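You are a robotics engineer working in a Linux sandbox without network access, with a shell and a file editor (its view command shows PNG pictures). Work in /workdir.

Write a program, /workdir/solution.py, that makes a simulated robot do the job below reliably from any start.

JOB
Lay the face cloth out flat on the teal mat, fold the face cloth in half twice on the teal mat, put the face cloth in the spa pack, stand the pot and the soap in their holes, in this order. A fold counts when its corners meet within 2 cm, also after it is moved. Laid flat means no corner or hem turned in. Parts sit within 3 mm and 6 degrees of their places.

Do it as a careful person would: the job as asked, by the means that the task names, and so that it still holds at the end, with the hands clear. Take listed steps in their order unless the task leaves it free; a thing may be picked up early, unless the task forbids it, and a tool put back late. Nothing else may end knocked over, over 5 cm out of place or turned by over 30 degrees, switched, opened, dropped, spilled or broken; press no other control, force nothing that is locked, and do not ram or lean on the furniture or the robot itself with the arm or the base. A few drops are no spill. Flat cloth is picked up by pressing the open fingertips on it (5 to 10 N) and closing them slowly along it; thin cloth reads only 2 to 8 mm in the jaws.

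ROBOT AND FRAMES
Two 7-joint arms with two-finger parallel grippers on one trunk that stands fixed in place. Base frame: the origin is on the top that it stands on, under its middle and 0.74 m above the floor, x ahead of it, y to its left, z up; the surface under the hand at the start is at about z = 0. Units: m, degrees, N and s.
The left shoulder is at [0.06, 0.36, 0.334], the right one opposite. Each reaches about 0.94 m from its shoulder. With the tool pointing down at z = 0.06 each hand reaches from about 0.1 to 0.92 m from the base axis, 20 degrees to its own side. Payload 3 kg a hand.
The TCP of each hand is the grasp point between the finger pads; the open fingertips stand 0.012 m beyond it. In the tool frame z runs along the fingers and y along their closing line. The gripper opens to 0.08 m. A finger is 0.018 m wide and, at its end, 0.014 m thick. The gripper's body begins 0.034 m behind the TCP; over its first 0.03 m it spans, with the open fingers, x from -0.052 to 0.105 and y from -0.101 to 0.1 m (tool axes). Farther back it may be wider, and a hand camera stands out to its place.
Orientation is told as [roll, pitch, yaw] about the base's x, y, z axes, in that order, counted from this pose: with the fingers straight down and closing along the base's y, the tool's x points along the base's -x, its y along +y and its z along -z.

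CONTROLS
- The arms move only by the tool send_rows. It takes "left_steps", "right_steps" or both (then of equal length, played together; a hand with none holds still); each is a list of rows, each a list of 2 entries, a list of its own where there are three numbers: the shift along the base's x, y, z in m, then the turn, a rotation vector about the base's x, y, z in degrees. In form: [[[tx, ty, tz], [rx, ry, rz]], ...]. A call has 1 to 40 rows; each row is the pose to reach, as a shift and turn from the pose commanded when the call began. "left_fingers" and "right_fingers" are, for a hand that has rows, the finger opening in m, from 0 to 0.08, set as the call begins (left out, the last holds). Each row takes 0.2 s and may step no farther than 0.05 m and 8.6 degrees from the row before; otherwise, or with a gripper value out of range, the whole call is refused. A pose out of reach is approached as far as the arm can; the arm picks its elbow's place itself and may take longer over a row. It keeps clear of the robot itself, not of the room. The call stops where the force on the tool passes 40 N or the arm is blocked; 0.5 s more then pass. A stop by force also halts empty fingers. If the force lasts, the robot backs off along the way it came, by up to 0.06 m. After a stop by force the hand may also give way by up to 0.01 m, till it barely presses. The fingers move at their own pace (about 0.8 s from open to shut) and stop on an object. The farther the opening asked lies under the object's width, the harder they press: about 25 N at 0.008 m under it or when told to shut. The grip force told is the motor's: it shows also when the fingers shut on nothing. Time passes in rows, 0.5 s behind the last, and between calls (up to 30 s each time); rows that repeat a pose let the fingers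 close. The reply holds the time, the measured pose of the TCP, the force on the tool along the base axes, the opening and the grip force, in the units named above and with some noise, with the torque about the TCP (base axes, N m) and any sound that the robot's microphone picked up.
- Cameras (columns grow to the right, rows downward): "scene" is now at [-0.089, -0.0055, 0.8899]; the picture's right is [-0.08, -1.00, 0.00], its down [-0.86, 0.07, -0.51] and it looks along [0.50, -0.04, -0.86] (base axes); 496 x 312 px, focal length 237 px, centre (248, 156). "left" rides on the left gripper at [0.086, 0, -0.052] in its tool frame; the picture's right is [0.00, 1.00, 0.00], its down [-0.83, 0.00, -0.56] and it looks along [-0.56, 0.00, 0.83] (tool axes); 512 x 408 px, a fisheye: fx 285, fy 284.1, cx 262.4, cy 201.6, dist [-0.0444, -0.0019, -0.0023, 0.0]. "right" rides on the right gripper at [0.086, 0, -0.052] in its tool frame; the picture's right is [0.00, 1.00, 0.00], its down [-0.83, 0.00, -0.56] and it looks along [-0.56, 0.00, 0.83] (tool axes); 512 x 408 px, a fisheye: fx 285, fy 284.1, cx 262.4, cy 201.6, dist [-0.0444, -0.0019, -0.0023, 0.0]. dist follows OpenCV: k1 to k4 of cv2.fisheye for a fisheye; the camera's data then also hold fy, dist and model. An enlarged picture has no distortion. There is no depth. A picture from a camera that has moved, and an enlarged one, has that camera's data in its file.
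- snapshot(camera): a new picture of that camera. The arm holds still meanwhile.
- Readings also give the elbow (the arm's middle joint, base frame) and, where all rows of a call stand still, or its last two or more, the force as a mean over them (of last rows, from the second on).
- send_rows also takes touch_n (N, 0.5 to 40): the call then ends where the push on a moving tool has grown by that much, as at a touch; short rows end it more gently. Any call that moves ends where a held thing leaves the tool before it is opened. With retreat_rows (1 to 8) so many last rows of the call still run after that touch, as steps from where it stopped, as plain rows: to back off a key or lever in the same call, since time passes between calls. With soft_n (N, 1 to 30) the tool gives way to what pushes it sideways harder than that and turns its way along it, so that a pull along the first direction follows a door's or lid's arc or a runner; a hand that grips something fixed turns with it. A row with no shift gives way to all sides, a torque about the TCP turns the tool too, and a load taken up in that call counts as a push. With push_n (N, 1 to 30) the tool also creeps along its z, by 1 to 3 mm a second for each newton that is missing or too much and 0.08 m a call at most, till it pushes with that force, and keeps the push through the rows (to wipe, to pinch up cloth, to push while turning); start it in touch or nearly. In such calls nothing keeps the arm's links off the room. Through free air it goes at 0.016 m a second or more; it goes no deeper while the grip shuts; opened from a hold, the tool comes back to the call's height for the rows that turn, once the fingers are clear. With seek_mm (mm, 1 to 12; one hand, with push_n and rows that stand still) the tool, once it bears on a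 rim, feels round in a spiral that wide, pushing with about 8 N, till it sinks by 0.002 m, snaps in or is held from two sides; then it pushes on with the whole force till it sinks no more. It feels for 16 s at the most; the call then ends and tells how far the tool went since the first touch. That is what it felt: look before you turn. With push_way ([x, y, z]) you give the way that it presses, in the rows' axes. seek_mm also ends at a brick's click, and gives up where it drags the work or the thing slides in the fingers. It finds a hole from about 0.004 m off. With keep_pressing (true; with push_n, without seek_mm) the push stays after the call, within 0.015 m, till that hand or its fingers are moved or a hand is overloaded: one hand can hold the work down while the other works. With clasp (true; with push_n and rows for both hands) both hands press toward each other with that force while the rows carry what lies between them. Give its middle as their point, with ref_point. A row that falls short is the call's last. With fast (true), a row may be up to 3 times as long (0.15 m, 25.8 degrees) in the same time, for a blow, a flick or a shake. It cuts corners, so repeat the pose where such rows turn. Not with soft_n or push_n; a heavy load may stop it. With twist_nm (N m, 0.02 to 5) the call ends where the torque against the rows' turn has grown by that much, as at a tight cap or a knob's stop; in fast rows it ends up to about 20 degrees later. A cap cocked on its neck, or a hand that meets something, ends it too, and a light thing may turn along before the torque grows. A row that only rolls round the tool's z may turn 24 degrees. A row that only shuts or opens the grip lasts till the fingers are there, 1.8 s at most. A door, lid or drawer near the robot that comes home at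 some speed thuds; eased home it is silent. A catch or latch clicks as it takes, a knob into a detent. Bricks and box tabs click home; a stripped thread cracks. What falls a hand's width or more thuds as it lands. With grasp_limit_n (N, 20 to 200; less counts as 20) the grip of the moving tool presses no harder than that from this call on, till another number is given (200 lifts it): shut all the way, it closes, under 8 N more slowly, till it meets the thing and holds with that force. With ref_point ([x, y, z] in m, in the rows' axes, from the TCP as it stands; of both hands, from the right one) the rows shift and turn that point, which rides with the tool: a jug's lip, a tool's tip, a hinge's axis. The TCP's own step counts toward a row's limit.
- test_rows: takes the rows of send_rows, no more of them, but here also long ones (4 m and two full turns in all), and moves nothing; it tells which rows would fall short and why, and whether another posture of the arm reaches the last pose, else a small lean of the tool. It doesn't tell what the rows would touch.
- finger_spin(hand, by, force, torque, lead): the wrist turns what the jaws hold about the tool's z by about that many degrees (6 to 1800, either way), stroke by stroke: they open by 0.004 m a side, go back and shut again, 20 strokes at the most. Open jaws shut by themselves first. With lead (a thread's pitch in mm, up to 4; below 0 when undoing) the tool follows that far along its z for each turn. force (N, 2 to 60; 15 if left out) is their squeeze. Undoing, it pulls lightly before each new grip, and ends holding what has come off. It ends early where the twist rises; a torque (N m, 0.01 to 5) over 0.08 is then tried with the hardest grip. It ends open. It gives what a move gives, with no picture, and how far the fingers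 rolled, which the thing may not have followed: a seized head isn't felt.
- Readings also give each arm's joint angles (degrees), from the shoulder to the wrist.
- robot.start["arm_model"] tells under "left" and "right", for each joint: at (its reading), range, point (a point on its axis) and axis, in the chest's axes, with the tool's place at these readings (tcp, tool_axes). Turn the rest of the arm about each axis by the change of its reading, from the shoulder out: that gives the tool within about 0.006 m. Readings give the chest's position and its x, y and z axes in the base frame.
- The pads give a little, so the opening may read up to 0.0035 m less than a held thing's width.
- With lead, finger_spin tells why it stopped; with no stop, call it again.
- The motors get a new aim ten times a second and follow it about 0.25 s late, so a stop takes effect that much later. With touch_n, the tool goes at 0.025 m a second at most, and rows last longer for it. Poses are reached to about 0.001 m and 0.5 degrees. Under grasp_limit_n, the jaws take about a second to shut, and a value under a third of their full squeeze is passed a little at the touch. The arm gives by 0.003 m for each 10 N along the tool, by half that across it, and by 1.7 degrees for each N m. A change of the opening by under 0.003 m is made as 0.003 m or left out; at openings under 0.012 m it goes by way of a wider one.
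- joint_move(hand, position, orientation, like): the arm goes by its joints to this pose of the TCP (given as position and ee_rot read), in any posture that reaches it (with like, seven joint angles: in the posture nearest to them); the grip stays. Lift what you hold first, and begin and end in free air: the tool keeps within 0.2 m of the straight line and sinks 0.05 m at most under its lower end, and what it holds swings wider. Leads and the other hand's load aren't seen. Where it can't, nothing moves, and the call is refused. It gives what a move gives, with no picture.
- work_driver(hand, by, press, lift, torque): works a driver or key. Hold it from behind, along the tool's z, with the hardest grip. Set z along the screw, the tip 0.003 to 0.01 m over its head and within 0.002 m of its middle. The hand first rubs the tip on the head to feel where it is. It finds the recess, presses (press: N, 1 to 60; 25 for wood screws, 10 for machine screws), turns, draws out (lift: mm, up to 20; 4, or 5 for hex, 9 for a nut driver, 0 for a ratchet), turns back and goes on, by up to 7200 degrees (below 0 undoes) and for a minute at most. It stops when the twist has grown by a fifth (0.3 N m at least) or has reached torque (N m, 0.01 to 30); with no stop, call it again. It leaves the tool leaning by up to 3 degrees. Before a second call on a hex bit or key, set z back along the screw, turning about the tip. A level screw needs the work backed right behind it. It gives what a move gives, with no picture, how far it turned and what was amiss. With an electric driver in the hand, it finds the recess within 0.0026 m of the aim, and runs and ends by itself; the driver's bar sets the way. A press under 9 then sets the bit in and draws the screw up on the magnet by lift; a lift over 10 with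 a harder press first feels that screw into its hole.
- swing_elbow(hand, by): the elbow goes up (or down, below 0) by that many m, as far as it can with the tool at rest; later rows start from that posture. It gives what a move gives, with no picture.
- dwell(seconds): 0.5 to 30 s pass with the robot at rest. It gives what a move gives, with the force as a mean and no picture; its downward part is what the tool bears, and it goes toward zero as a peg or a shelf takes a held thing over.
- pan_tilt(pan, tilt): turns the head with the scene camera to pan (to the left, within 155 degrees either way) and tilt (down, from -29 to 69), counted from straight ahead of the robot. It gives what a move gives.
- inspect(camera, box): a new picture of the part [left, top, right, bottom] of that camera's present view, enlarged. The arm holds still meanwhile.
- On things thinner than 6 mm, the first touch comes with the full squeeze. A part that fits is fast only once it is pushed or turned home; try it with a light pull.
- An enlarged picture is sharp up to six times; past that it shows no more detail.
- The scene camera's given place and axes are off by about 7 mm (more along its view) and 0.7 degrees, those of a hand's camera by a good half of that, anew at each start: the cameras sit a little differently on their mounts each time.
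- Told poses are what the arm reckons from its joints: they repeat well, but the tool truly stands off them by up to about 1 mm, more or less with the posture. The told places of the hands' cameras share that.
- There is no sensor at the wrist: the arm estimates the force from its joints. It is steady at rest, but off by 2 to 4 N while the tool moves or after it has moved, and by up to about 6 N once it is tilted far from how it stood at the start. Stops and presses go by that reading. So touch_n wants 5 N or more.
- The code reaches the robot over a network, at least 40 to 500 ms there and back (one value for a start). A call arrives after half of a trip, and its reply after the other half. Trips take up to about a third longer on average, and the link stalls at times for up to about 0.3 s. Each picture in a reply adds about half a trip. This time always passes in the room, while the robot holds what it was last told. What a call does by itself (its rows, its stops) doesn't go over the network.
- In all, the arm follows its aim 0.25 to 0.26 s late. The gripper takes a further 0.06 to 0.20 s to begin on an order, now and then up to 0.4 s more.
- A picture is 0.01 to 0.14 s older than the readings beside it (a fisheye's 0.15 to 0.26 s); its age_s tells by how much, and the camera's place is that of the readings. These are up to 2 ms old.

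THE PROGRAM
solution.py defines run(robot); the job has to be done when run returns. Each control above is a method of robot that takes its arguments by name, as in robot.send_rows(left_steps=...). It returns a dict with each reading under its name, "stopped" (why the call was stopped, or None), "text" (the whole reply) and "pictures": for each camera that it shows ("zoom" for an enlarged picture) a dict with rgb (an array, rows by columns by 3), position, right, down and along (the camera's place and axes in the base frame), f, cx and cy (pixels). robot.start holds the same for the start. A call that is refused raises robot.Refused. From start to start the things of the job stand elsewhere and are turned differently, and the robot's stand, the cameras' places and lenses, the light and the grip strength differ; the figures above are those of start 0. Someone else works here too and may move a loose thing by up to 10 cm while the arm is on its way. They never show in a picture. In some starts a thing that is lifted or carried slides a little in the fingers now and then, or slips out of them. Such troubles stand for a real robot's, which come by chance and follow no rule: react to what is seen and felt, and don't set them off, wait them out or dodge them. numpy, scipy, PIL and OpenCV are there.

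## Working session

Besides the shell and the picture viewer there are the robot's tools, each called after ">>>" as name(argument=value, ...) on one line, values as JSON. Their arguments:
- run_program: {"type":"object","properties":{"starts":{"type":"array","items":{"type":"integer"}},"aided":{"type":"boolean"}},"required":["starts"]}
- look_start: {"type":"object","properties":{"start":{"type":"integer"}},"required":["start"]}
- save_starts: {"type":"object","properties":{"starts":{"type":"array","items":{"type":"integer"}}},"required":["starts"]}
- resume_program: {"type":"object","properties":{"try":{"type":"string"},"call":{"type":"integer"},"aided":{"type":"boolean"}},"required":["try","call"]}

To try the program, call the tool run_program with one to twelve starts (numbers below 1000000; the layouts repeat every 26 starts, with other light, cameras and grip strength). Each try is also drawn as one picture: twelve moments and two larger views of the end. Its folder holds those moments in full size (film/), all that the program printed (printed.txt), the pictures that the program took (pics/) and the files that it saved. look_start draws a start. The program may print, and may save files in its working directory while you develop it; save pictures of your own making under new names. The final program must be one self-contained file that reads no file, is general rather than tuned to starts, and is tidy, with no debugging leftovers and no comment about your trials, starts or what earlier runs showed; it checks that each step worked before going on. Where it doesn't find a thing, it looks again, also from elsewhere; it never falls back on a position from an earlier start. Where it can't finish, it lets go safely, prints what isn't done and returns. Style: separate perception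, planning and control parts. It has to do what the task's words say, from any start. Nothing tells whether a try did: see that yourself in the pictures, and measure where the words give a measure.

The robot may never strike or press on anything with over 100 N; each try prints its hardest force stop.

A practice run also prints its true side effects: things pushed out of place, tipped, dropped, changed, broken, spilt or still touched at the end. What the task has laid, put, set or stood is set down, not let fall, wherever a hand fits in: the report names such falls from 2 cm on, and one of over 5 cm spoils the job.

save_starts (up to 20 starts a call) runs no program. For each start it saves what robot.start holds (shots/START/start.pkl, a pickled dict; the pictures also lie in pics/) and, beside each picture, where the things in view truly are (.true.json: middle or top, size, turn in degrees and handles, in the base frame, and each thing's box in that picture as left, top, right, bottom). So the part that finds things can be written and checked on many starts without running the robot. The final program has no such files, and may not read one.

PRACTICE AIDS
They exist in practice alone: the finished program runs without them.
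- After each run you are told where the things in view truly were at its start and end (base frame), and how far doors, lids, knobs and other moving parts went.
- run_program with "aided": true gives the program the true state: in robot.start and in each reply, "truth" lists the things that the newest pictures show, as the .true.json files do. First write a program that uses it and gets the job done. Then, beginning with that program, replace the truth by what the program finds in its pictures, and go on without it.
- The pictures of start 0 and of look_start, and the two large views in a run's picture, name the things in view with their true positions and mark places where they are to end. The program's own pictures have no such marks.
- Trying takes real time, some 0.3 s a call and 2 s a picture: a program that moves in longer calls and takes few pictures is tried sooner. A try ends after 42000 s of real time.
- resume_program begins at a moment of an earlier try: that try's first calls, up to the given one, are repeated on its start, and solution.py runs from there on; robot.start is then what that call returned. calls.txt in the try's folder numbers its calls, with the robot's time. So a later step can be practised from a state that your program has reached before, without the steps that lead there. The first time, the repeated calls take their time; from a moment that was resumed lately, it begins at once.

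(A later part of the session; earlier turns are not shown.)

```bash
cd /workdir; wc -l src/parts/*; cat tools/build.sh; cat src/parts/a_head.py src/parts/b_see.py
```

```text
  149 src/parts/a_head.py
  320 src/parts/b_see.py
  213 src/parts/c_cloth.py
  311 src/parts/d_plan.py
  339 src/parts/e_arms.py
  446 src/parts/f_job.py
  133 src/parts/z_dev.py
 1911 total
#!/bin/bash
# build.sh [extra files]: solution.py = parts a..y + extras
cd /workdir; cat src/parts/[a-y]_*.py "$@" > solution.py; python3 -m py_compile solution.py && wc -l solution.py
"""Lay the face cloth flat, fold it twice, put it in the spa pack, then stand the pot and the soap in it."""
import itertools
from contextlib import suppress
from dataclasses import dataclass, field, replace
from functools import cached_property

import cv2
import numpy as np
from scipy.ndimage import gaussian_filter1d, gaussian_gradient_magnitude, map_coordinates, maximum_filter1d
from scipy.optimize import least_squares
from scipy.spatial.transform import Rotation

# Sizes of the things, in metres. The first of two lengths runs along the thing's heading.
MAT = 0.39
CLOTH = 0.30
LAYER = 0.006
TRAY, TRAY_RIM = (0.19, 0.21), 0.04
PACK, PACK_RIM = (0.286, 0.212), 0.035
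BAY, BAY_FLOOR = (-0.038, 0.0), 0.004
INSERT_TOP, HOLE_FLOOR = 0.022, 0.008
LID = 0.009

HANDS = ('left', 'right')
SHOULDER = {'left': np.array([0.06, 0.36]), 'right': np.array([0.06, -0.36])}
WORKSPACE = ((0.12, 0.74), (-0.62, 0.72))


class Setback(Exception):
    """A step did not come off."""


# ======================================================================================
# Plane geometry
# ======================================================================================

def unit(degrees):
    return np.array([np.cos(np.radians(degrees)), np.sin(np.radians(degrees))])


def heading(vector):
    return float(np.degrees(np.arctan2(vector[1], vector[0])))


def length(vector):
    return float(np.linalg.norm(vector))


def direction(vector):
    return np.asarray(vector, float) / max(length(vector), 1e-9)


def left_of(vector):
    return np.array([-vector[1], vector[0]])


def nearest_turn(angle, target, period=360):
    """The angle, changed by whole periods to lie nearest to the target."""
    return target + (angle - target + period / 2) % period - period / 2


def raised(points, z):
    points = np.asarray(points, float)
    return np.concatenate([points, np.broadcast_to(z, points.shape[:-1])[..., None]], -1)


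@dataclass(frozen=True)
class Frame:
    """Where a thing stands, how it is turned, and the height of its foot."""
    centre: np.ndarray
    yaw: float = 0.0
    z: float = 0.0

    @property
    def axes(self):
        return np.array([unit(self.yaw), unit(self.yaw + 90)])

    def world(self, local):
        return self.centre + np.asarray(local, float) @ self.axes

    def local(self, world):
        return (np.asarray(world, float) - self.centre) @ self.axes.T

    def covers(self, point, size):
        return bool((np.abs(self.local(point)) < np.asarray(size) / 2).all())


def outermost(points, degrees):
    return points[np.argmax(points @ unit(degrees))]


def clearance(point, obstacles):
    return float(np.linalg.norm(obstacles - point, axis=1).min())


def box_corners(size):
    return np.array([(1, 1), (-1, 1), (-1, -1), (1, -1)]) * np.asarray(size) / 2


def box_outline(size, at=(0, 0), margin=0.003, step=0.003):
    """Points along the sides of a rectangle, and their outward normals."""
    points, normals = [], []
    corners = box_corners(size) + at
    for a, b in zip(corners, np.roll(corners, -1, 0)):
        along = np.arange(margin, length(b - a) - margin + 1e-9, step)
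        points += [a + direction(b - a) * s for s in along]
        normals += [-left_of(direction(b - a))] * len(along)
    return np.array(points), np.array(normals)


def round_outline(diameter, at=(0, 0)):
    normals = np.array([unit(angle) for angle in range(0, 360, 6)])
    return normals * diameter / 2 + at, normals


def enclosing_box(points):
    """The smallest rectangle round the points, as a frame along its longer side, and its size."""
    centre, size, angle = cv2.minAreaRect(np.asarray(points, np.float32) * 1000)
    if size[0] < size[1]:
        size, angle = size[::-1], angle + 90
    return Frame(np.array(centre) / 1000, angle), np.array(size) / 1000


@dataclass(frozen=True)
class Part:
    """A thing that is to stand in a hole of the pack. The jaw line, from the pack's heading, has room there."""
    name: str
    colour: str
    size: tuple
    height: float
    hole: tuple
    hole_size: tuple
    jaw_line: float

    @property
    def is_round(self):
        return self.size[0] == self.size[1]

    def outline(self):
        return round_outline(self.size[0]) if self.is_round else box_outline(self.size, step=0.002)

    def hole_outline(self):
        if self.is_round:
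            return round_outline(self.hole_size[0], self.hole)
        return box_outline(self.hole_size, self.hole, step=0.002)


POT = Part('pot', 'blue', (0.035, 0.035), 0.032, (0.1033, -0.0516), (0.039, 0.039), 90)
SOAP = Part('soap', 'yellow', (0.033, 0.085), 0.027, (0.1033, 0.036), (0.037, 0.089), 0)


# ======================================================================================
# Perception
# ======================================================================================

@dataclass
class Camera:
    """What has been learnt about a camera: its colour cast and its shift and turn on its mount."""
    cast: np.ndarray = None
    mount: np.ndarray = field(default_factory=lambda: np.zeros(6))


class Grid:
    """A level raster over the table; columns run along x and rows along y."""

    def __init__(self, xs, ys, cell):
        self.cell = cell
        self.xy = np.stack(np.meshgrid(np.arange(*xs, cell), np.arange(*ys, cell)), -1)

    @classmethod
    def around(cls, centre, half, cell):
        return cls(centre[0] + np.array([-half, half]), centre[1] + np.array([-half, half]), cell)

    def world(self, pixels):
        return self.xy[0, 0] + np.asarray(pixels, float) * self.cell

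    def blobs(self, mask, least_area):
        """The outlines (counter-clockwise) and areas of the mask's patches, the largest first."""
        contours = cv2.findContours(mask.astype(np.uint8), cv2.RETR_EXTERNAL, cv2.CHAIN_APPROX_NONE)[0]
        found = [(self.world(c[::-1, 0]), cv2.contourArea(c) * self.cell ** 2) for c in contours]
        return sorted((blob for blob in found if blob[1] >= least_area), key=lambda blob: -blob[1])


TABLE = Grid(*WORKSPACE, 0.002)


class View:
    """One picture, with the means to look up what it shows at points of the base frame."""

    def __init__(self, picture, camera, wrist=None):
        self.picture, self.camera, self.wrist = picture, camera, wrist
        self.rgb = np.asarray(picture['rgb'], np.float32)
        if camera.cast is None:
            camera.cast = self.colour_cast()

    def pose(self, mount=None):
        """The camera's place and its axes (as rows), put right for how it sits on its mount."""
        mount = self.camera.mount if mount is None else mount
        place = np.array(self.picture['position'], float)
        axes = np.array([self.picture[name] for name in ('right', 'down', 'along')], float)
        if self.wrist is None:
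            return place, axes
        return place + self.wrist.apply(mount[:3]), Rotation.from_rotvec(self.wrist.apply(mount[3:])).apply(axes)

    @property
    def place(self):
        return self.pose()[0]

    def project(self, points):
        place, axes = self.pose()
        x, y, z = np.moveaxis((points - place) @ axes.T, -1, 0)
        lens = self.picture
        if lens.get('model') == 'fisheye':
            radius = np.hypot(x, y) + 1e-12
            angle = np.arctan2(radius, z)
            scale = angle * (1 + sum(k * angle ** (2 * i + 2) for i, k in enumerate(lens['dist']))) / radius
        else:
            scale = 1 / np.maximum(z, 1e-6)
        return np.stack([lens['cx'] + lens['f'] * x * scale, lens['cy'] + lens.get('fy', lens['f']) * y * scale], -1)

    def sees(self, points):
        """Which points lie in the picture and clear of the hand's own fingers."""
        pixels = self.project(points)
        seen = ((pixels > 2) & (pixels < np.array(self.rgb.shape[1::-1]) - 2)).all(-1)
        if self.wrist is not None:
            rays = (points - self.place) @ self.wrist.as_matrix()
            seen &= rays[..., 0] < -1.15 * rays[..., 2]
            if self.picture.get('model') == 'fisheye':
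                seen &= np.linalg.norm(pixels - (self.picture['cx'], self.picture['cy']), axis=-1) < 270
        return seen

    def sample(self, image, points):
        pixels = self.project(points) - 0.5
        return map_coordinates(image, [pixels[..., 1], pixels[..., 0]], order=1, mode='nearest')

    @cached_property
    def logs(self):
        return np.log(cv2.GaussianBlur(self.rgb, (0, 0), 0.7) + 8)

    def colour_cast(self):
        """The tint of the grey table top."""
        points = raised(TABLE.xy[::4, ::4].reshape(-1, 2), 0)
        points = points[self.sees(points)]
        logs = np.stack([self.sample(self.logs[..., i], points) for i in range(3)], -1)
        tints = (logs[:, [0, 2]] - logs[:, [1]])[(logs[:, 1] > np.log(70)) & (logs.max(1) < np.log(255))]
        cast = np.zeros(2)
        for radius in (0.2, 0.12, 0.06):
            near = tints[np.linalg.norm(tints - cast, axis=1) < radius]
            cast = np.median(near, 0) if len(near) else cast
        return cast

    @cached_property
    def light(self):
        return self.logs.mean(-1)

    @cached_property
    def red(self):
        return self.logs[..., 0] - self.logs[..., 1] - self.camera.cast[0]

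    @cached_property
    def blue(self):
        return self.logs[..., 2] - self.logs[..., 1] - self.camera.cast[1]

    def shows(self, colour, points):
        """Which points show the given colour."""
        red, blue = self.sample(self.red, points), self.sample(self.blue, points)
        tests = {
            'pink': lambda: (red > 0.14) & (blue > -0.12),
            'teal': lambda: (red < -0.16) & (blue > -0.08),
            'green': lambda: (red < -0.04) & (blue < -0.13),
            'yellow': lambda: (red > 0.05) & (blue < -0.4),
            'blue': lambda: (blue > 0.15) & (blue + red > 0.05),
            'grey': lambda: np.hypot(red, blue) < 0.1,
        }
        return tests[colour]()

    def mask(self, colour, grid, z):
        points = raised(grid.xy, z)
        return self.shows(colour, points) & self.sees(points)

    def edges(self, raster, blur):
        """How steeply the brightness changes over a raster of points."""
        return gaussian_gradient_magnitude(self.sample(self.logs[..., 1], raster), blur) * self.sees(raster)

    def steps(self, image, points, normals, reach):
        """How far along each level normal the image falls off most steeply, and by how much."""
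        offsets = np.linspace(-reach, reach, 41)
        profiles = self.sample(image, points[:, None] + offsets[None, :, None] * raised(normals, 0)[:, None])
        pixel = np.median(np.linalg.norm(points - self.place, axis=1)) / self.picture['f']
        spread = max(0.8 * pixel / (offsets[1] - offsets[0]), 1.0)
        fall = -gaussian_filter1d(profiles, spread, axis=1, order=1, mode='nearest')
        rows, best = np.arange(len(points)), fall[:, 1:-1].argmax(1) + 1
        before, peak, after = fall[rows, best - 1], fall[rows, best], fall[rows, best + 1]
        fraction = np.clip(0.5 * (before - after) / np.minimum(before - 2 * peak + after, -1e-9), -1, 1)
        strength = np.where((peak >= before) & (peak >= after), peak * spread * 2.5, 0)
        return offsets[best] + fraction * (offsets[1] - offsets[0]), strength


def tidy(mask, opening=3, closing=3):
    mask = cv2.morphologyEx(mask.astype(np.uint8), cv2.MORPH_OPEN, np.ones((opening, opening), np.uint8))
    return cv2.morphologyEx(mask, cv2.MORPH_CLOSE, np.ones((closing, closing), np.uint8))


# ---- the mat, and the hand cameras by it ----

def find_mat(view):
    for outline, area in TABLE.blobs(tidy(view.mask('teal', TABLE, 0), 5), 0.5 * MAT ** 2):
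        frame, size = enclosing_box(outline)
        if np.abs(size - MAT).max() < 0.04:
            return Frame(frame.centre, nearest_turn(frame.yaw, 0, 90))
    return None


def mat_edge_rays(view, mat, reach):
    """Rays to the mat's edge in the camera's axes, and the edge's normals in the mat's axes."""
    local, normals = box_outline((MAT, MAT), margin=0.012, step=0.006)
    points, outward = raised(mat.world(local), 0), normals @ mat.axes
    offsets, strength = view.steps(-view.logs[..., 0], points, outward, reach)
    points = points + raised(outward * offsets[:, None], 0)
    aside = raised(outward * 0.005, 0)
    good = (strength > 0.15) & view.sees(points + aside) & view.shows('teal', points - aside)
    good &= view.shows('grey', points + aside)
    place, axes = view.pose()
    return (points[good] - place) @ axes.T, normals[good]


def calibrate(views, mat):
    """Fit the mat's place and the cameras' seats to the mat's edges; the cameras are updated."""
    cameras = list({id(view.camera): view.camera for view in views}.values())
    slots = [3 + 6 * [id(camera) for camera in cameras].index(id(view.camera)) for view in views]
    doubt = np.tile([0.004] * 3 + [0.007] * 3, len(cameras))
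    state = np.concatenate([mat.centre, [np.radians(mat.yaw)], *[camera.mount for camera in cameras]])
    for reach in (0.02, 0.006, 0.003):
        edges = [mat_edge_rays(view, mat, reach) for view in views]

        def misfit(state):
            frame, misses = Frame(state[:2], np.degrees(state[2])), []
            for view, slot, (rays, normals) in zip(views, slots, edges):
                place, axes = view.pose(state[slot:slot + 6])
                rays = rays @ axes
                hits = place[:2] - rays[:, :2] * place[2] / rays[:, 2:]
                misses.append(((frame.local(hits) * normals).sum(1) - MAT / 2) / 0.0006)
            return np.concatenate(misses + [state[3:] / doubt])

        state = least_squares(misfit, state, loss='soft_l1' if reach > 0.01 else 'cauchy', x_scale=0.005).x
        mat = Frame(state[:2], np.degrees(state[2]))
        for view, slot in zip(views, slots):
            view.camera.mount = state[slot:slot + 6]
    misses = misfit(state)[:-len(doubt)]
    return mat if np.sum(np.abs(misses) < 2) > 40 * len(views) else None


# ---- rigid things ----

@dataclass
class Edge:
    """The outline of a block or a hole between two heights; its image is high inside and low outside."""
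    outline: tuple
    low: float
    high: float
    image: callable
    hollow: bool = False

    def trace(self, view, frame, reach):
        """The outline's points that the view shows: where they belong, their normals, and the rays' ends."""
        local, normals = self.outline
        points, outward = frame.world(local), normals @ frame.axes
        wall_shows = (((view.place[:2] - points) * outward).sum(1) > 0) != self.hollow
        points = raised(points, frame.z + np.where(wall_shows, self.low, self.high))
        offsets, strength = view.steps(self.image(view), points, outward, reach)
        found = strength > max(0.08, 0.3 * np.percentile(strength, 75))
        ends = points[found] + raised(outward * offsets[:, None], 0)[found]
        towards = view.place - ends
        return local[found], normals[found], ends[:, :2], towards[:, :2] / towards[:, 2:]


def fit_frame(views, frame, edge, reaches, turn=True, lift=False):
    """Move the frame till the edge matches the pictures; gives it and the share of the edge that fits."""
    for reach in reaches:
        local, normals, ends, slopes = map(np.concatenate, zip(*[edge.trace(view, frame, reach) for view in views]))
        if len(local) < 12:
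            return frame, 0.0

        def moved(change):
            return Frame(frame.centre + change[:2], frame.yaw + turn * change[2] * 1000, frame.z + lift * change[3])

        def misfit(change):
            seen = moved(change).local(ends + slopes * lift * change[3])
            return np.append(((seen - local) * normals).sum(1) - change[4], change[2:] * (0.01, 0.05, 1 + 3 * lift))

        fit = least_squares(misfit, np.zeros(5), loss='cauchy', f_scale=reach / 5, x_scale=0.001)
        frame = moved(fit.x)
    return frame, float(np.sum(np.abs(fit.fun[:-3]) < 0.0012) / (len(views) * len(edge.outline[0])))


def match_rim(grid, image, size, yaws):
    """The frame in which a rectangle's outline covers the highest mean of the image, and that mean."""
    half = int(length(size) / 2 / grid.cell) + 2
    image = np.pad(image.astype(np.float32), half)
    outline = box_outline(size, margin=0.012, step=grid.cell)[0]
    best = (None, -np.inf)
    for yaw in yaws:
        stencil = np.zeros((2 * half + 1,) * 2, np.float32)
        columns, rows = np.rint(Frame(np.zeros(2), yaw).world(outline) / grid.cell + half).astype(int).T
        stencil[rows, columns] = 1
        _, score, _, spot = cv2.minMaxLoc(cv2.matchTemplate(image, stencil / stencil.sum(), cv2.TM_CCORR))
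        if score > best[1]:
            best = (Frame(grid.world(spot), float(yaw)), score)
    return best


def find_tray(view, near):
    """The tray by its bright rim, headed to the left."""
    grid = Grid.around(near, 0.24, 0.002)
    points = raised(grid.xy, TRAY_RIM - 0.001)
    light = cv2.GaussianBlur(view.sample(view.light, points), (0, 0), 0.8)
    ridge = np.minimum(cv2.morphologyEx(light, cv2.MORPH_TOPHAT, np.ones((7, 7), np.uint8)), 0.2) * view.sees(points)
    frame, score = match_rim(grid, ridge, np.array(TRAY) - 0.004, np.arange(0, 180, 1.5))
    return frame if score > 0.07 else None


def find_pack(view):
    """The pack by its green walls, headed towards its end with the holes."""
    green = view.mask('green', TABLE, PACK_RIM - 0.004).astype(np.float32)
    frame, score = match_rim(TABLE, cv2.GaussianBlur(green, (0, 0), 1.5), np.array(PACK) - 0.005, range(0, 180, 3))
    if score < 0.3:
        return None
    end = np.array([(x, y) for x in (0.075, 0.128) for y in np.linspace(-0.08, 0.08, 17)])
    teal = [view.shows('teal', raised(frame.world(end * sign), INSERT_TOP)).mean() for sign in (1, -1)]
    return Frame(frame.centre, frame.yaw + 180 * (teal[1] > teal[0])) if max(teal) > 0.25 else None


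def hole_edge(part):
    return Edge(part.hole_outline(), HOLE_FLOOR, INSERT_TOP, lambda view: view.light, hollow=True)


def fit_pack(view, pack):
    """The pack's frame from a picture taken above it."""
    rim = Edge(box_outline(PACK, margin=0.01), 0, PACK_RIM, lambda view: -view.blue)
    fitted, share = fit_frame([view], pack, rim, (0.012, 0.005, 0.003))
    return fitted if share > 0.2 else pack


def fit_hole(view, pack, part):
    """The pack's frame, put right so that the part's hole lies where a close picture shows it."""
    pack, share = fit_frame([view], pack, hole_edge(part), (0.007, 0.003, 0.002), turn=not part.is_round)
    return pack if share > 0.6 else None


def spot_part(view, part, z):
    """The part's rough frame, from the patches of its colour taken to lie at that height."""
    mask = view.mask(part.colour, TABLE, z)
    spread = cv2.dilate(mask.astype(np.uint8), np.ones((int(0.7 * max(part.size) / TABLE.cell),) * 2, np.uint8))
    count, labels = cv2.connectedComponents(spread)
    patches = sorted((TABLE.xy[mask & (labels == label)] for label in range(1, count)), key=len, reverse=True)
    for patch in patches:
        frame, size = enclosing_box(patch)
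        if len(patch) * TABLE.cell ** 2 > 0.15 * np.prod(part.size) and size[0] < max(part.size) + 0.05:
            return Frame(frame.centre, frame.yaw - 90, z - part.height)
    return None


def fit_part(views, part, frame, lift=False):
    """The frame of the upright part, and the share of its outline that fits."""
    if part.is_round:
        edge = Edge(part.outline(), part.height - LID, part.height, lambda view: view.blue - 0.5 * view.light)
    else:
        edge = Edge(part.outline(), 0, part.height, lambda view: -view.blue)
    return fit_frame(views, frame, edge, (0.009, 0.005, 0.003, 0.002), not part.is_round, lift)
```

```bash
cd /workdir; cat src/parts/c_cloth.py
```

```text
# ---- the cloth ----

@dataclass
class Corner:
    point: np.ndarray
    angle: float
    index: int


class Outline:
    """The cloth's outline from above: evenly spaced points, counter-clockwise."""
    STEP = 0.001

    def __init__(self, points, area):
        ring = gaussian_filter1d(points, 1.5, axis=0, mode='wrap')
        ring = np.vstack([ring, ring[:1]])
        way = np.concatenate([[0], np.cumsum(np.linalg.norm(np.diff(ring, axis=0), axis=1))])
        self.points = np.stack([np.interp(np.arange(0, way[-1], self.STEP), way, ring[:, i]) for i in (0, 1)], 1)
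        self.area = area
        self.box, self.size = enclosing_box(self.points)

    def stretch(self, first, last):
        return self.points[np.arange(first, last + 1) % len(self.points)]

    def between(self, a, b):
        return self.stretch(a.index, a.index + (b.index - a.index) % len(self.points))

    def line(self, first, last):
        points = self.stretch(first, last)
        along = np.linalg.svd(points - points.mean(0))[2][0]
        return points.mean(0), along * np.sign(along @ (points[-1] - points[0]))

    @cached_property
    def corners(self):
        """The sharp outward bends, each where the lines of its two hems cross."""
        ahead = np.roll(self.points, -22, 0) - self.points
        behind = self.points - np.roll(self.points, 22, 0)
        bend = (np.degrees(np.arctan2(*ahead.T[::-1]) - np.arctan2(*behind.T[::-1])) + 150) % 360 - 150
        peaks = (bend > 40) & (bend >= maximum_filter1d(bend, 51, mode='wrap'))
        corners = []
        for i in np.flatnonzero(peaks):
            (p, into), (q, out) = self.line(i - 30, i - 6), self.line(i + 6, i + 30)
            crossing = p + into * np.linalg.lstsq(np.stack([into, -out], 1), q - p, rcond=None)[0][0]
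            point = crossing if length(crossing - self.points[i]) < 0.006 else self.points[i]
            corners.append(Corner(point, 180 - (heading(out) - heading(into)) % 360, i))
        return corners

    def bulge(self, a, b):
        """How far the outline strays from the straight line between two corners."""
        return float(np.abs((self.between(a, b) - a.point) @ left_of(direction(b.point - a.point))).max())

    def ripple(self, a, b):
        """The size of the worst small kink in the hem between two corners."""
        hem = self.between(a, b)[8:-8] @ left_of(direction(b.point - a.point))
        return float(np.abs(hem - gaussian_filter1d(hem, 10, mode='nearest'))[8:-8].max()) if len(hem) > 30 else 0.0

    def depth(self, point):
        """How far inside the outline the point lies."""
        return cv2.pointPolygonTest(np.float32(self.points * 1000), (point * 1000).tolist(), True) / 1000

    def reach(self, point, way, width=0.009):
        """How far the cloth extends from the point along a direction, within a lane of that half-width."""
        lane = self.points[np.abs((self.points - point) @ left_of(way)) < width]
        along = (lane - point) @ way
        return float(np.median(along[along > along.max() - 0.012])) if len(lane) else 0.0


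def find_cloth(views, z, grid=TABLE):
    """The outline of what all views that see a point take for cloth there, at that height."""
    points = raised(grid.xy, z)
    seen = np.array([view.sees(points) for view in views])
    pink = np.array([view.shows('pink', points) for view in views])
    blobs = grid.blobs(tidy((pink | ~seen).all(0) & seen.any(0), 5), 0.05 * CLOTH ** 2)
    return Outline(*blobs[0]) if blobs else None


def cloth_in_tray(view, tray):
    outline = find_cloth([view], TRAY_RIM / 2, Grid.around(tray.centre, 0.24, 0.002))
    return outline if outline and tray.covers(outline.box.centre, TRAY) else None


def flat_corners(outline, slack=0.0):
    """The four corners, counter-clockwise, if the outline is that of the whole cloth lying flat."""
    corners = sorted(outline.corners, key=lambda corner: corner.angle)[:4]
    corners.sort(key=lambda corner: corner.index)
    if len(corners) < 4 or outline.area < 0.96 * CLOTH ** 2:
        return None
    for a, b in zip(corners, corners[1:] + corners[:1]):
        if abs(length(a.point - b.point) - CLOTH) > 0.0095 + slack or not 68 < a.angle < 100:
            return None
        if outline.bulge(a, b) > 0.016 or outline.ripple(a, b) > 0.002:
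            return None
    return np.array([corner.point for corner in corners])


def warp(outline, corners):
    """The way in which the flat cloth's hems bow out: two of them bulge and the other two are hollow."""
    bows = np.zeros(2)
    for a, b in zip(corners, np.roll(corners, -1, 0)):
        out = -left_of(direction(b - a))
        bows += out * outline.reach((a + b) / 2, out, 0.07)
    return bows


@dataclass
class Stack:
    """Folded cloth. Its frame's x points from the first crease to the hems, and its y along that crease."""
    outline: Outline
    frame: Frame
    views: list
    top: float

    @classmethod
    def seen(cls, views, guess, layers):
        top = guess.z + layers * LAYER - 0.001
        outline = find_cloth(views, top - LAYER / 2, Grid.around(guess.centre, 0.24, 0.001))
        if outline is None:
            raise Setback('the folded cloth is not where it was left')
        return cls(outline, Frame(outline.box.centre, nearest_turn(outline.box.yaw, guess.yaw, 90), guess.z), views, top)

    def extent(self, axis, sign, lane):
        """How far the cloth reaches from the middle along one of its axes, in the lane at that offset."""
        start = self.frame.centre + self.frame.axes[1 - axis] * lane
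        return self.outline.reach(start, self.frame.axes[axis] * sign, 0.006)

    def tip(self, side):
        """How far any layer reaches along the frame's axes, at the hems' corner on that side."""
        local = self.frame.local(self.outline.points) * (1, side)
        return local[local.sum(1) > local.sum(1).max() - 0.025].max(0) * (1, side)

    def is_curled(self):
        """Whether an edge runs across the middle of the top face."""
        middle = raised(self.frame.world(Grid.around(np.zeros(2), 0.048, 0.0005).xy), self.top)
        return np.percentile(self.views[0].edges(middle, 1.5), 99) > 0.033


def silhouette_tips(grid, mask):
    """The corners of the patch in the mask that point along the grid's diagonal."""
    for outline, _ in grid.blobs(tidy(mask), 0.02 ** 2)[:1]:
        ring = cv2.approxPolyDP(np.float32(outline * 1000), 0.45, True)[:, 0] / 1000
        for before, tip, after in zip(np.roll(ring, 1, 0), ring, np.roll(ring, -1, 0)):
            into, out = direction(tip - before), direction(after - tip)
            is_inside = (tip > grid.xy[0, 0] + 0.01).all() and (tip < grid.xy[-1, -1] - 0.002).all()
            if is_inside and into @ out < 0.7 and left_of(into) @ out > 0 and (into - out).min() > -0.1:
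                yield tip


def meeting_points(rays):
    """Where rays from different views meet, with the height. A ray is its view's number, its foot and its slope."""
    numbers, feet, slopes = map(np.array, zip(*rays))
    heights = np.arange(-0.002, 0.03, 0.00025)
    places = feet + slopes * heights[:, None, None]
    misses = np.linalg.norm(places[:, :, None] - places[:, None], axis=-1)
    nearness = np.maximum(1 - misses / 0.0022, 0) * (numbers[:, None] != numbers)
    while nearness.sum(2).max() > 0.5:
        level, ray = np.unravel_index(nearness.sum(2).argmax(), nearness.shape[:2])
        bundle = np.append(np.flatnonzero(nearness[level, ray] > 0.2), ray)
        yield np.append(places[level, bundle].mean(0), heights[level])
        nearness[:, bundle] = nearness[:, :, bundle] = 0


class Corners:
    """The cloth's corners where they lie on one another, from sharp views of which the first is from above.

    They are told along the hems and away from the second crease, with their heights over the ground.
    """
    GRID = Grid((-0.055, 0.025), (-0.055, 0.025), 0.00025)

    def __init__(self, square, side, views):
        frame, ground = Frame(square.frame.world(square.tip(side)), square.frame.yaw), square.frame.z
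        plane = frame.world(self.GRID.xy * (1, side))
        rays = [(number, tip, (frame.local(view.place[:2]) * (1, side) - tip) / (view.place[2] - ground))
                for number, view in enumerate(views)
                for tip in silhouette_tips(self.GRID, view.shows('pink', raised(plane, ground)))]
        edges = np.max([view.edges(raised(plane, square.top), 1.2) for view in views], 0)
        faces = [face for face, _ in self.GRID.blobs(tidy(edges < 0.021, 9, 1), 0.02 ** 2)]
        self.standing_out = list(meeting_points(rays)) if rays else []
        if not faces or not self.standing_out:
            raise Setback('the corners cannot be made out')
        self.from_above = [tip + slope * 2 * LAYER for number, tip, slope in rays if number == 0]
        self.from_above.append(outermost(min(faces, key=lambda face: face.sum(1).min()), 45) + 0.0015)

    @property
    def second(self):
        """The corner that is taken for that of the second layer."""
        low = [corner for corner in self.standing_out if corner[2] < 2.35 * LAYER]
        return max(low or self.standing_out, key=lambda corner: corner[0])

    @property
    def rest_on_lowest_layer(self):
        """Whether the second corner stands one layer high, so that the hidden layer is neither gone nor doubled."""
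        return 1.35 * LAYER < self.second[2] < 2.35 * LAYER

    def gap(self, hidden):
        """How far apart they lie. A lowest corner that is out of sight is taken to lie that far in from the second."""
        points = self.from_above + [corner[:2] for corner in self.standing_out]
        if min(corner[2] for corner in self.standing_out) > 1.25 * LAYER:
            points.append(self.second[:2] - hidden)
        return max(length(a - b) for a in points for b in points)


def check_strip(strip):
    """The cloth must be folded in half, hem on hem."""
    widths = [strip.extent(0, 1, lane) + strip.extent(0, -1, lane) for lane in (-0.12, 0.12)]
    if strip.outline.area > 0.545 * CLOTH ** 2 or not 0.295 < strip.outline.size[0] < 0.325 or max(widths) > 0.158:
        raise Setback('the corners do not meet after the first fold')


def check_in_bay(square, pack):
    bay = Frame(pack.world(BAY), pack.yaw)
    if np.abs(bay.local(square.outline.points)).max() > 0.11:
        raise Setback('the cloth does not lie within the bay')
```

```bash
cd /workdir; cat src/parts/d_plan.py
```

```text
# ======================================================================================
# Planning. A pose is (x, y, z, yaw, pitch, roll); a waypoint maps hands to poses; a path lists waypoints.
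# ======================================================================================

SAFE_HEIGHT = 0.10
FINGERTIP = 0.012
GRIP_HEIGHT = 0.0275
CARRY_HEIGHT = 0.046
X, Y = np.eye(2)


def pose(xy, z, yaw, pitch=0.0, roll=0.0):
    return np.array([*xy, z, yaw, pitch, roll])


PARKED = {'left': pose((0.44, 0.62), 0.29, 0), 'right': pose((0.56, -0.48), 0.29, 20)}


def solo(hand, *poses):
    return [{hand: each} for each in poses]


def at_height(waypoint, z):
    return {hand: np.array([*each[:2], z, *each[3:]]) for hand, each in waypoint.items()}


def at_least(waypoint, z):
    return {hand: np.array([*each[:2], max(each[2], z), *each[3:]]) for hand, each in waypoint.items()}


def natural_yaw(hand, xy, yaw, period=360):
    """The yaw, changed by whole periods to lie nearest to the middle of the wrist's range at that place."""
    return nearest_turn(yaw, heading(xy - SHOULDER[hand]) + (-45 if hand == 'left' else 45), period)


def abreast(middle, gap, z, line=90.0, lean=0.0):
    """Both hands side by side on a line, closing across it, with their cameras outward."""
    half = unit(line) * gap / 2
    return {'left': pose(middle + half, z, line - 180, roll=lean), 'right': pose(middle - half, z, line, roll=-lean)}


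def overhead(point, z, yaw, pitch=25):
    """The pose that puts the hand's camera above the point."""
    return pose(point + unit(yaw) * (unit(pitch) @ (0.086, -0.052)), z, yaw, pitch)


def within_reach(hand, xy, z):
    """The point, drawn towards the shoulder as far as a hand that points down at that height needs."""
    away = xy - SHOULDER[hand]
    return SHOULDER[hand] + direction(away) * min(length(away), 0.075 + np.sqrt(0.70 ** 2 - (z - 0.127) ** 2))


def interpolate(path, step, turn):
    """The path's waypoints after the first, filled in so that no hand steps or turns by more than that."""
    dense = []
    for a, b in zip(path, path[1:]):
        count = max(max(length((b[h] - a[h])[:3]) / step, np.abs(b[h] - a[h])[3:].sum() / turn) for h in a)
        count = int(np.ceil(count - 0.01))
        dense += [{h: a[h] + (b[h] - a[h]) * (i + 1) / count for h in a} for i in range(count)]
    return dense or path[-1:]


def orientation(each):
    return Rotation.from_euler('xyz', each[:2:-1], degrees=True)


def as_rows(waypoints, start):
    """The waypoints as the robot takes them: shifts and turns from the start."""
    return {f'{hand}_steps': [[(way[hand] - first)[:3].tolist(),
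                               (orientation(way[hand]) * orientation(first).inv()).as_rotvec(degrees=True).tolist()]
                              for way in waypoints] for hand, first in start.items()}


# ---- the tray ----

def clearing_shift(tray, site):
    """A push, nearly square to the tray's left wall, that leaves the cloth room round the site."""
    way = unit(np.clip(-73, tray.yaw - 198, tray.yaw - 162))
    rim = tray.world(box_outline(TRAY)[0]) - site + X * 0.02
    pushes = np.arange(0, 0.2, 0.002)
    return way * next((push for push in pushes if (np.abs(rim + way * push) > (0.21, 0.192)).any(1).all()), 0.2)


def shove_path(tray, shift):
    """Open fingers, flat against the tray's left wall from outside or from inside, move it by the shift."""
    out = tray.axes[0] * -np.sign(shift @ tray.axes[0])
    touch, shift = tray.world((TRAY[0] / 2 - 0.002, 0)) + out * 0.011, shift - out * 0.004
    return solo('left', *[pose(xy, 0.028, tray.yaw - 180)
                          for xy in (touch + out * 0.018, touch, touch + shift, touch + shift + out * 0.015)])


def tray_grip(tray, outline, side):
    """The spot on the cloth's corner in the tray's left near (side 1) or left far (side -1) angle."""
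    points = np.minimum(tray.local(outline.points) * (1, side), np.array(TRAY) / 2)
    corner = points[np.argmax(points.sum(1))]
    return tray.world(np.minimum(corner - (0.022, 0.018), (0.046, 0.083)) * (1, side))


def aside_of(grip, other):
    """Where the left hand takes its corner, to make room for the right hand at the other one."""
    way = left_of(direction(other - SHOULDER['right']))
    return grip + way * max(0.06, 0.19 - (grip - SHOULDER['right']) @ way)


# ---- laying the cloth out ----

@dataclass
class Hold:
    """Two spots at which to take the cloth, near the ends of what is taken for a hem."""
    left: np.ndarray
    right: np.ndarray
    inward: np.ndarray
    is_hem: bool

    @property
    def waypoint(self):
        span = self.left - self.right
        return abreast((self.left + self.right) / 2, length(span), 0, nearest_turn(heading(span), 90))

    @property
    def laying_way(self):
        """1 if the held hem is to end at the mat's far side, -1 at its near side."""
        return np.sign(self.inward @ left_of(self.left - self.right))


def spot_on_cloth(outline, ideal, jaw_line, opening, walls):
    """The spot nearest to the ideal one at which both fingertips stand on the cloth, clear of the walls."""
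    jaws = Frame(np.zeros(2), heading(jaw_line))
    tips, fingers = jaws.world(box_corners((opening, 0.018))), np.outer((1, 0, -1), jaws.axes[0]) * (opening / 2 + 0.007)

    def has_room(spot):
        return all(clearance(spot + finger, walls) > 0.022 for finger in fingers)

    for spot in sorted(Grid.around(ideal, 0.05, 0.002).xy.reshape(-1, 2), key=lambda spot: length(spot - ideal)):
        if all(outline.depth(spot + tip) > 0.001 for tip in tips) and has_room(spot):
            return spot
    return ideal if has_room(ideal) else None


def holds(outline, opening, walls, avoid, jitter):
    """Ways to take the cloth by two corners, those most like the ends of one hem first."""
    rated = []
    for a, b in itertools.permutations(outline.corners, 2):
        span = b.point - a.point
        inward = left_of(direction(span))
        if not 0.19 < length(span) < 0.37 or (outline.box.centre - a.point) @ inward < 0:
            continue
        flaw = (abs(a.angle - 88) + abs(b.angle - 88)) / 25 + abs(length(span) - CLOTH) / 0.02
        flaw += min(outline.bulge(a, b) / 0.015, 3)
        cost = flaw + 2 * abs(direction(span)[0]) + jitter()
        cost += 1.5 * sum(length(corner.point - spot) < 0.06 for corner in (a, b) for spot in avoid)
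        rated.append((cost, flaw, a.point, b.point, inward))
    for _, flaw, a, b, inward in sorted(rated, key=lambda entry: entry[0]):
        along, inset = direction(b - a) * 0.016, inward * (0.003 + opening / 2)
        spots = [spot_on_cloth(outline, ideal, inward, opening, walls) for ideal in (a + along + inset, b - along + inset)]
        if all(spot is not None for spot in spots) and length(spots[0] - spots[1]) > 0.185:
            yield Hold(*sorted(spots, key=heading, reverse=True), inward, flaw < 2)


def has_stalled(areas):
    """Whether the last few lays, by the share of the cloth that showed before each, have brought no gain."""
    back = 3 if areas[-1] < 0.6 else 5
    return len(areas) >= back and areas[-1] < min(areas[-back] + 0.04, 0.85)


def lifting_path(hold, site):
    """Peel the cloth up by its held hem till it hangs at the side of the mat where the laying begins."""
    span, middle = hold.left - hold.right, (hold.left + hold.right) / 2
    line = nearest_turn(heading(span), 90)
    return [abreast(middle, length(span), 0.06, line), abreast(middle + hold.inward * 0.15, length(span), 0.25, line),
            abreast(site - X * hold.laying_way * 0.2, length(span), 0.33)]


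def laying_path(site, way, gap, inset, release):
    """Draw the hanging cloth over the mat, lowering it, so that it comes to lie round the site."""
    end = site + X * way * (CLOTH / 2 - inset - 0.012 - (release - 0.05) / 2)
    return [abreast(end - X * way * back, gap, z)
            for back, z in ((0.31, 0.33), (0.30, 0.29), (0.05, release + 0.013), (0, release))]


def loose_spots(outline, opening, walls, jitter):
    """Spots at which one hand may take the cloth, far corners first, each with its jaw line."""
    middle = outline.box.centre
    tips = sorted((corner.point for corner in outline.corners), key=lambda point: -point[0] - jitter())
    ideals = [(tip + direction(middle - tip) * (0.015 + opening / 2), direction(middle - tip)) for tip in tips]
    for ideal, jaw_line in ideals + [(middle, X), (middle, Y)]:
        spot = spot_on_cloth(outline, ideal, jaw_line, opening, walls)
        if spot is not None:
            yield spot, jaw_line


def draping_path(hand, start, site):
    """Let the cloth hang from one hand and draw it out on the mat."""
    yaw = natural_yaw(hand, site, start[3], 180)
    stations = (((start[:2] + site) / 2, 0.42), (site + X * 0.15, 0.45), (site + X * 0.15, 0.34), (site - X * 0.13, 0.05))
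    return solo(hand, pose(within_reach(hand, start[:2], 0.26), max(start[2], 0.26), start[3]),
                *[pose(within_reach(hand, xy, z), z, yaw) for xy, z in stations])


# ---- folding and stowing it ----

def square_frame(corners):
    sides = np.roll(corners, -1, 0) - corners
    return Frame(corners.mean(0), np.mean([nearest_turn(heading(side), 0, 90) for side in sides]))


def turning_side(corners):
    """Which end of the strip to turn over: the one at which the cloth's own skew leaves the lower layer longer."""
    left, right = (corners[np.argsort(-side * corners[:, 1])[:2]] for side in (1, -1))
    along = direction(left.sum(0) - right.sum(0))
    skew = np.mean([np.sign(b[0] - a[0]) * (a - b) @ along for a, b in (left, right)])
    return 1 if skew > -0.0025 else -1


def first_fold(outline, corners, site, bias, lean, drag):
    """Lift the cloth by the middles of its side hems and lay it down double, with its hems towards the robot.

    The lower layer goes round the outside of the bend, so the grips and the hands' lean give it a little more.
    """
    frame = square_frame(corners)
    local = frame.local(corners)
    spots = []
    for side in (1, -1):
        middle = frame.world(local[local[:, 1] * side > 0].mean(0) - (bias, side * 0.018))
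        out = frame.axes[1] * side
        spots.append(middle - out * max(0.012 - outline.reach(middle, out), 0))
    grip, gap = Hold(*spots, X, True).waypoint, length(spots[0] - spots[1])
    stations = ((0.165 + drag, 0.173, lean), (0.14 + drag * 0.8, 0.148, lean), (0.07, 0.078, min(lean, 40)), (0.03, 0.041, 0), (0, 0.026, 0))
    hung, *lay = [abreast(site + X * (0.06 - behind), gap, z, lean=-tilt) for behind, z, tilt in stations]
    return grip, [at_height(grip, 0.10), at_height(grip, 0.17), hung], lay


def second_fold(strip, side, opening):
    """Take both layers at that end of the strip and turn them over onto its other end."""
    inset = 0.0045 + opening / 2
    start = strip.frame.world(strip.tip(side) - (0.06, side * inset))
    end = strip.frame.world(strip.tip(-side) + (-0.054, side * (inset + opening / 2 + 0.019)))
    arc = ((0, 0), (0.03, 0.04), (0.25, 0.09), (0.5, 0.11), (0.75, 0.095), (0.95, 0.06), (1, 0.045))
    yaw = nearest_turn(strip.frame.yaw, 0, 180)
    grip, *path = solo('left', *[pose(start + (end - start) * share, z, yaw) for share, z in arc])
    return grip, path


def smoothing_path(square, side):
    """Open fingers stroke the turned half towards its end, which may have curled back."""
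    yaw = nearest_turn(square.frame.yaw + 90, -90, 180)
    start, end = (square.frame.world(square.tip(-side) + (-0.04, side * back)) for back in (0.10, 0.01))
    return solo('left', pose(start, 0.07, yaw), pose(start, 0.036, yaw), pose(end, 0.036, yaw), pose(end, 0.075, yaw))


def stowing_grip(square, side):
    """Take all layers beside the second crease, which is on that side, and peel them off the mat."""
    frame = square.frame
    start, yaw = frame.world((0.02, side * (square.extent(1, side, 0) - 0.038))), frame.yaw - 90 * (1 + side)
    stations = ((0, 0), (0.01, 0.06), (0.06, 0.12), (0.06, 0.175))
    grip, *peel = solo('left', *[pose(start - frame.axes[1] * side * back, z, yaw) for back, z in stations])
    return grip, peel


def bay_frame(pack):
    return Frame(pack.world(BAY), nearest_turn(pack.yaw, 0, 90))


def stowing_path(bay, side, lean):
    """Draw the hanging cloth in over the bay's far wall; the lean lets its top layer out."""
    low = min(lean, 25)
    stations = ((0.138, 0.175, 0), (0.14, 0.133, lean), (0.094, 0.11, lean), (0.049, 0.085, (lean + low) / 2), (0.005, 0.068, low),
                (-0.02, 0.056, low), (-0.025, 0.04, 0), (-0.027, 0.033, 0))
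    return solo('left', *[pose(bay.world((x, side * 0.01)), z, bay.yaw - 90, roll=-tilt) for x, z, tilt in stations])


# ---- the pot and the soap ----

def seating_yaw(pack, part):
    return natural_yaw('left', pack.world(part.hole), pack.yaw + part.jaw_line - 90, 180)


def grasping_yaws(hand, part, frame, obstacles, opening, liked):
    """The two yaws at which the fingers fit best round the part, the one that points outward first."""
    def merit(yaw):
        tips = frame.centre + np.outer((1, -1), unit(yaw + 90)) * (opening / 2 + 0.007)
        return min(*(clearance(tip, obstacles) for tip in tips), 0.024) - abs(yaw - liked) * 1e-5

    yaw = max(liked + np.arange(-90, 90, 10), key=merit) if part.is_round else frame.yaw - 90
    yaw = nearest_turn(yaw, heading(frame.centre - SHOULDER[hand]), 180)
    return yaw, yaw + 180


def grasping_path(hand, frame, yaw):
    """The close look from above, the last look on the way down, and the grasp."""
    return solo(hand, overhead(frame.centre, frame.z + SAFE_HEIGHT, yaw), pose(frame.centre, frame.z + 0.06, yaw),
                pose(frame.centre, frame.z + GRIP_HEIGHT, yaw))


def carrying_path(hand, places, first_yaw, yaw):
    yaws = [first_yaw] + [yaw] * (len(places) - 1)
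    return solo(hand, *[pose(xy, CARRY_HEIGHT + GRIP_HEIGHT, yaw) for xy, yaw in zip(places, yaws)])


def way_to_hole(pack, part, start):
    """Places on the way to the part's hole that keep it from passing over the cloth or the other hole."""
    side = np.sign(pack.local(start)[1]) * 0.165
    if pack.covers(start, PACK):
        detour = []
    elif side * part.hole[1] > 0:
        detour = [(part.hole[0], side)]
    else:
        detour = [(0.185, side), (0.185, part.hole[1])]
    return [start, *pack.world([*detour, part.hole])]
```

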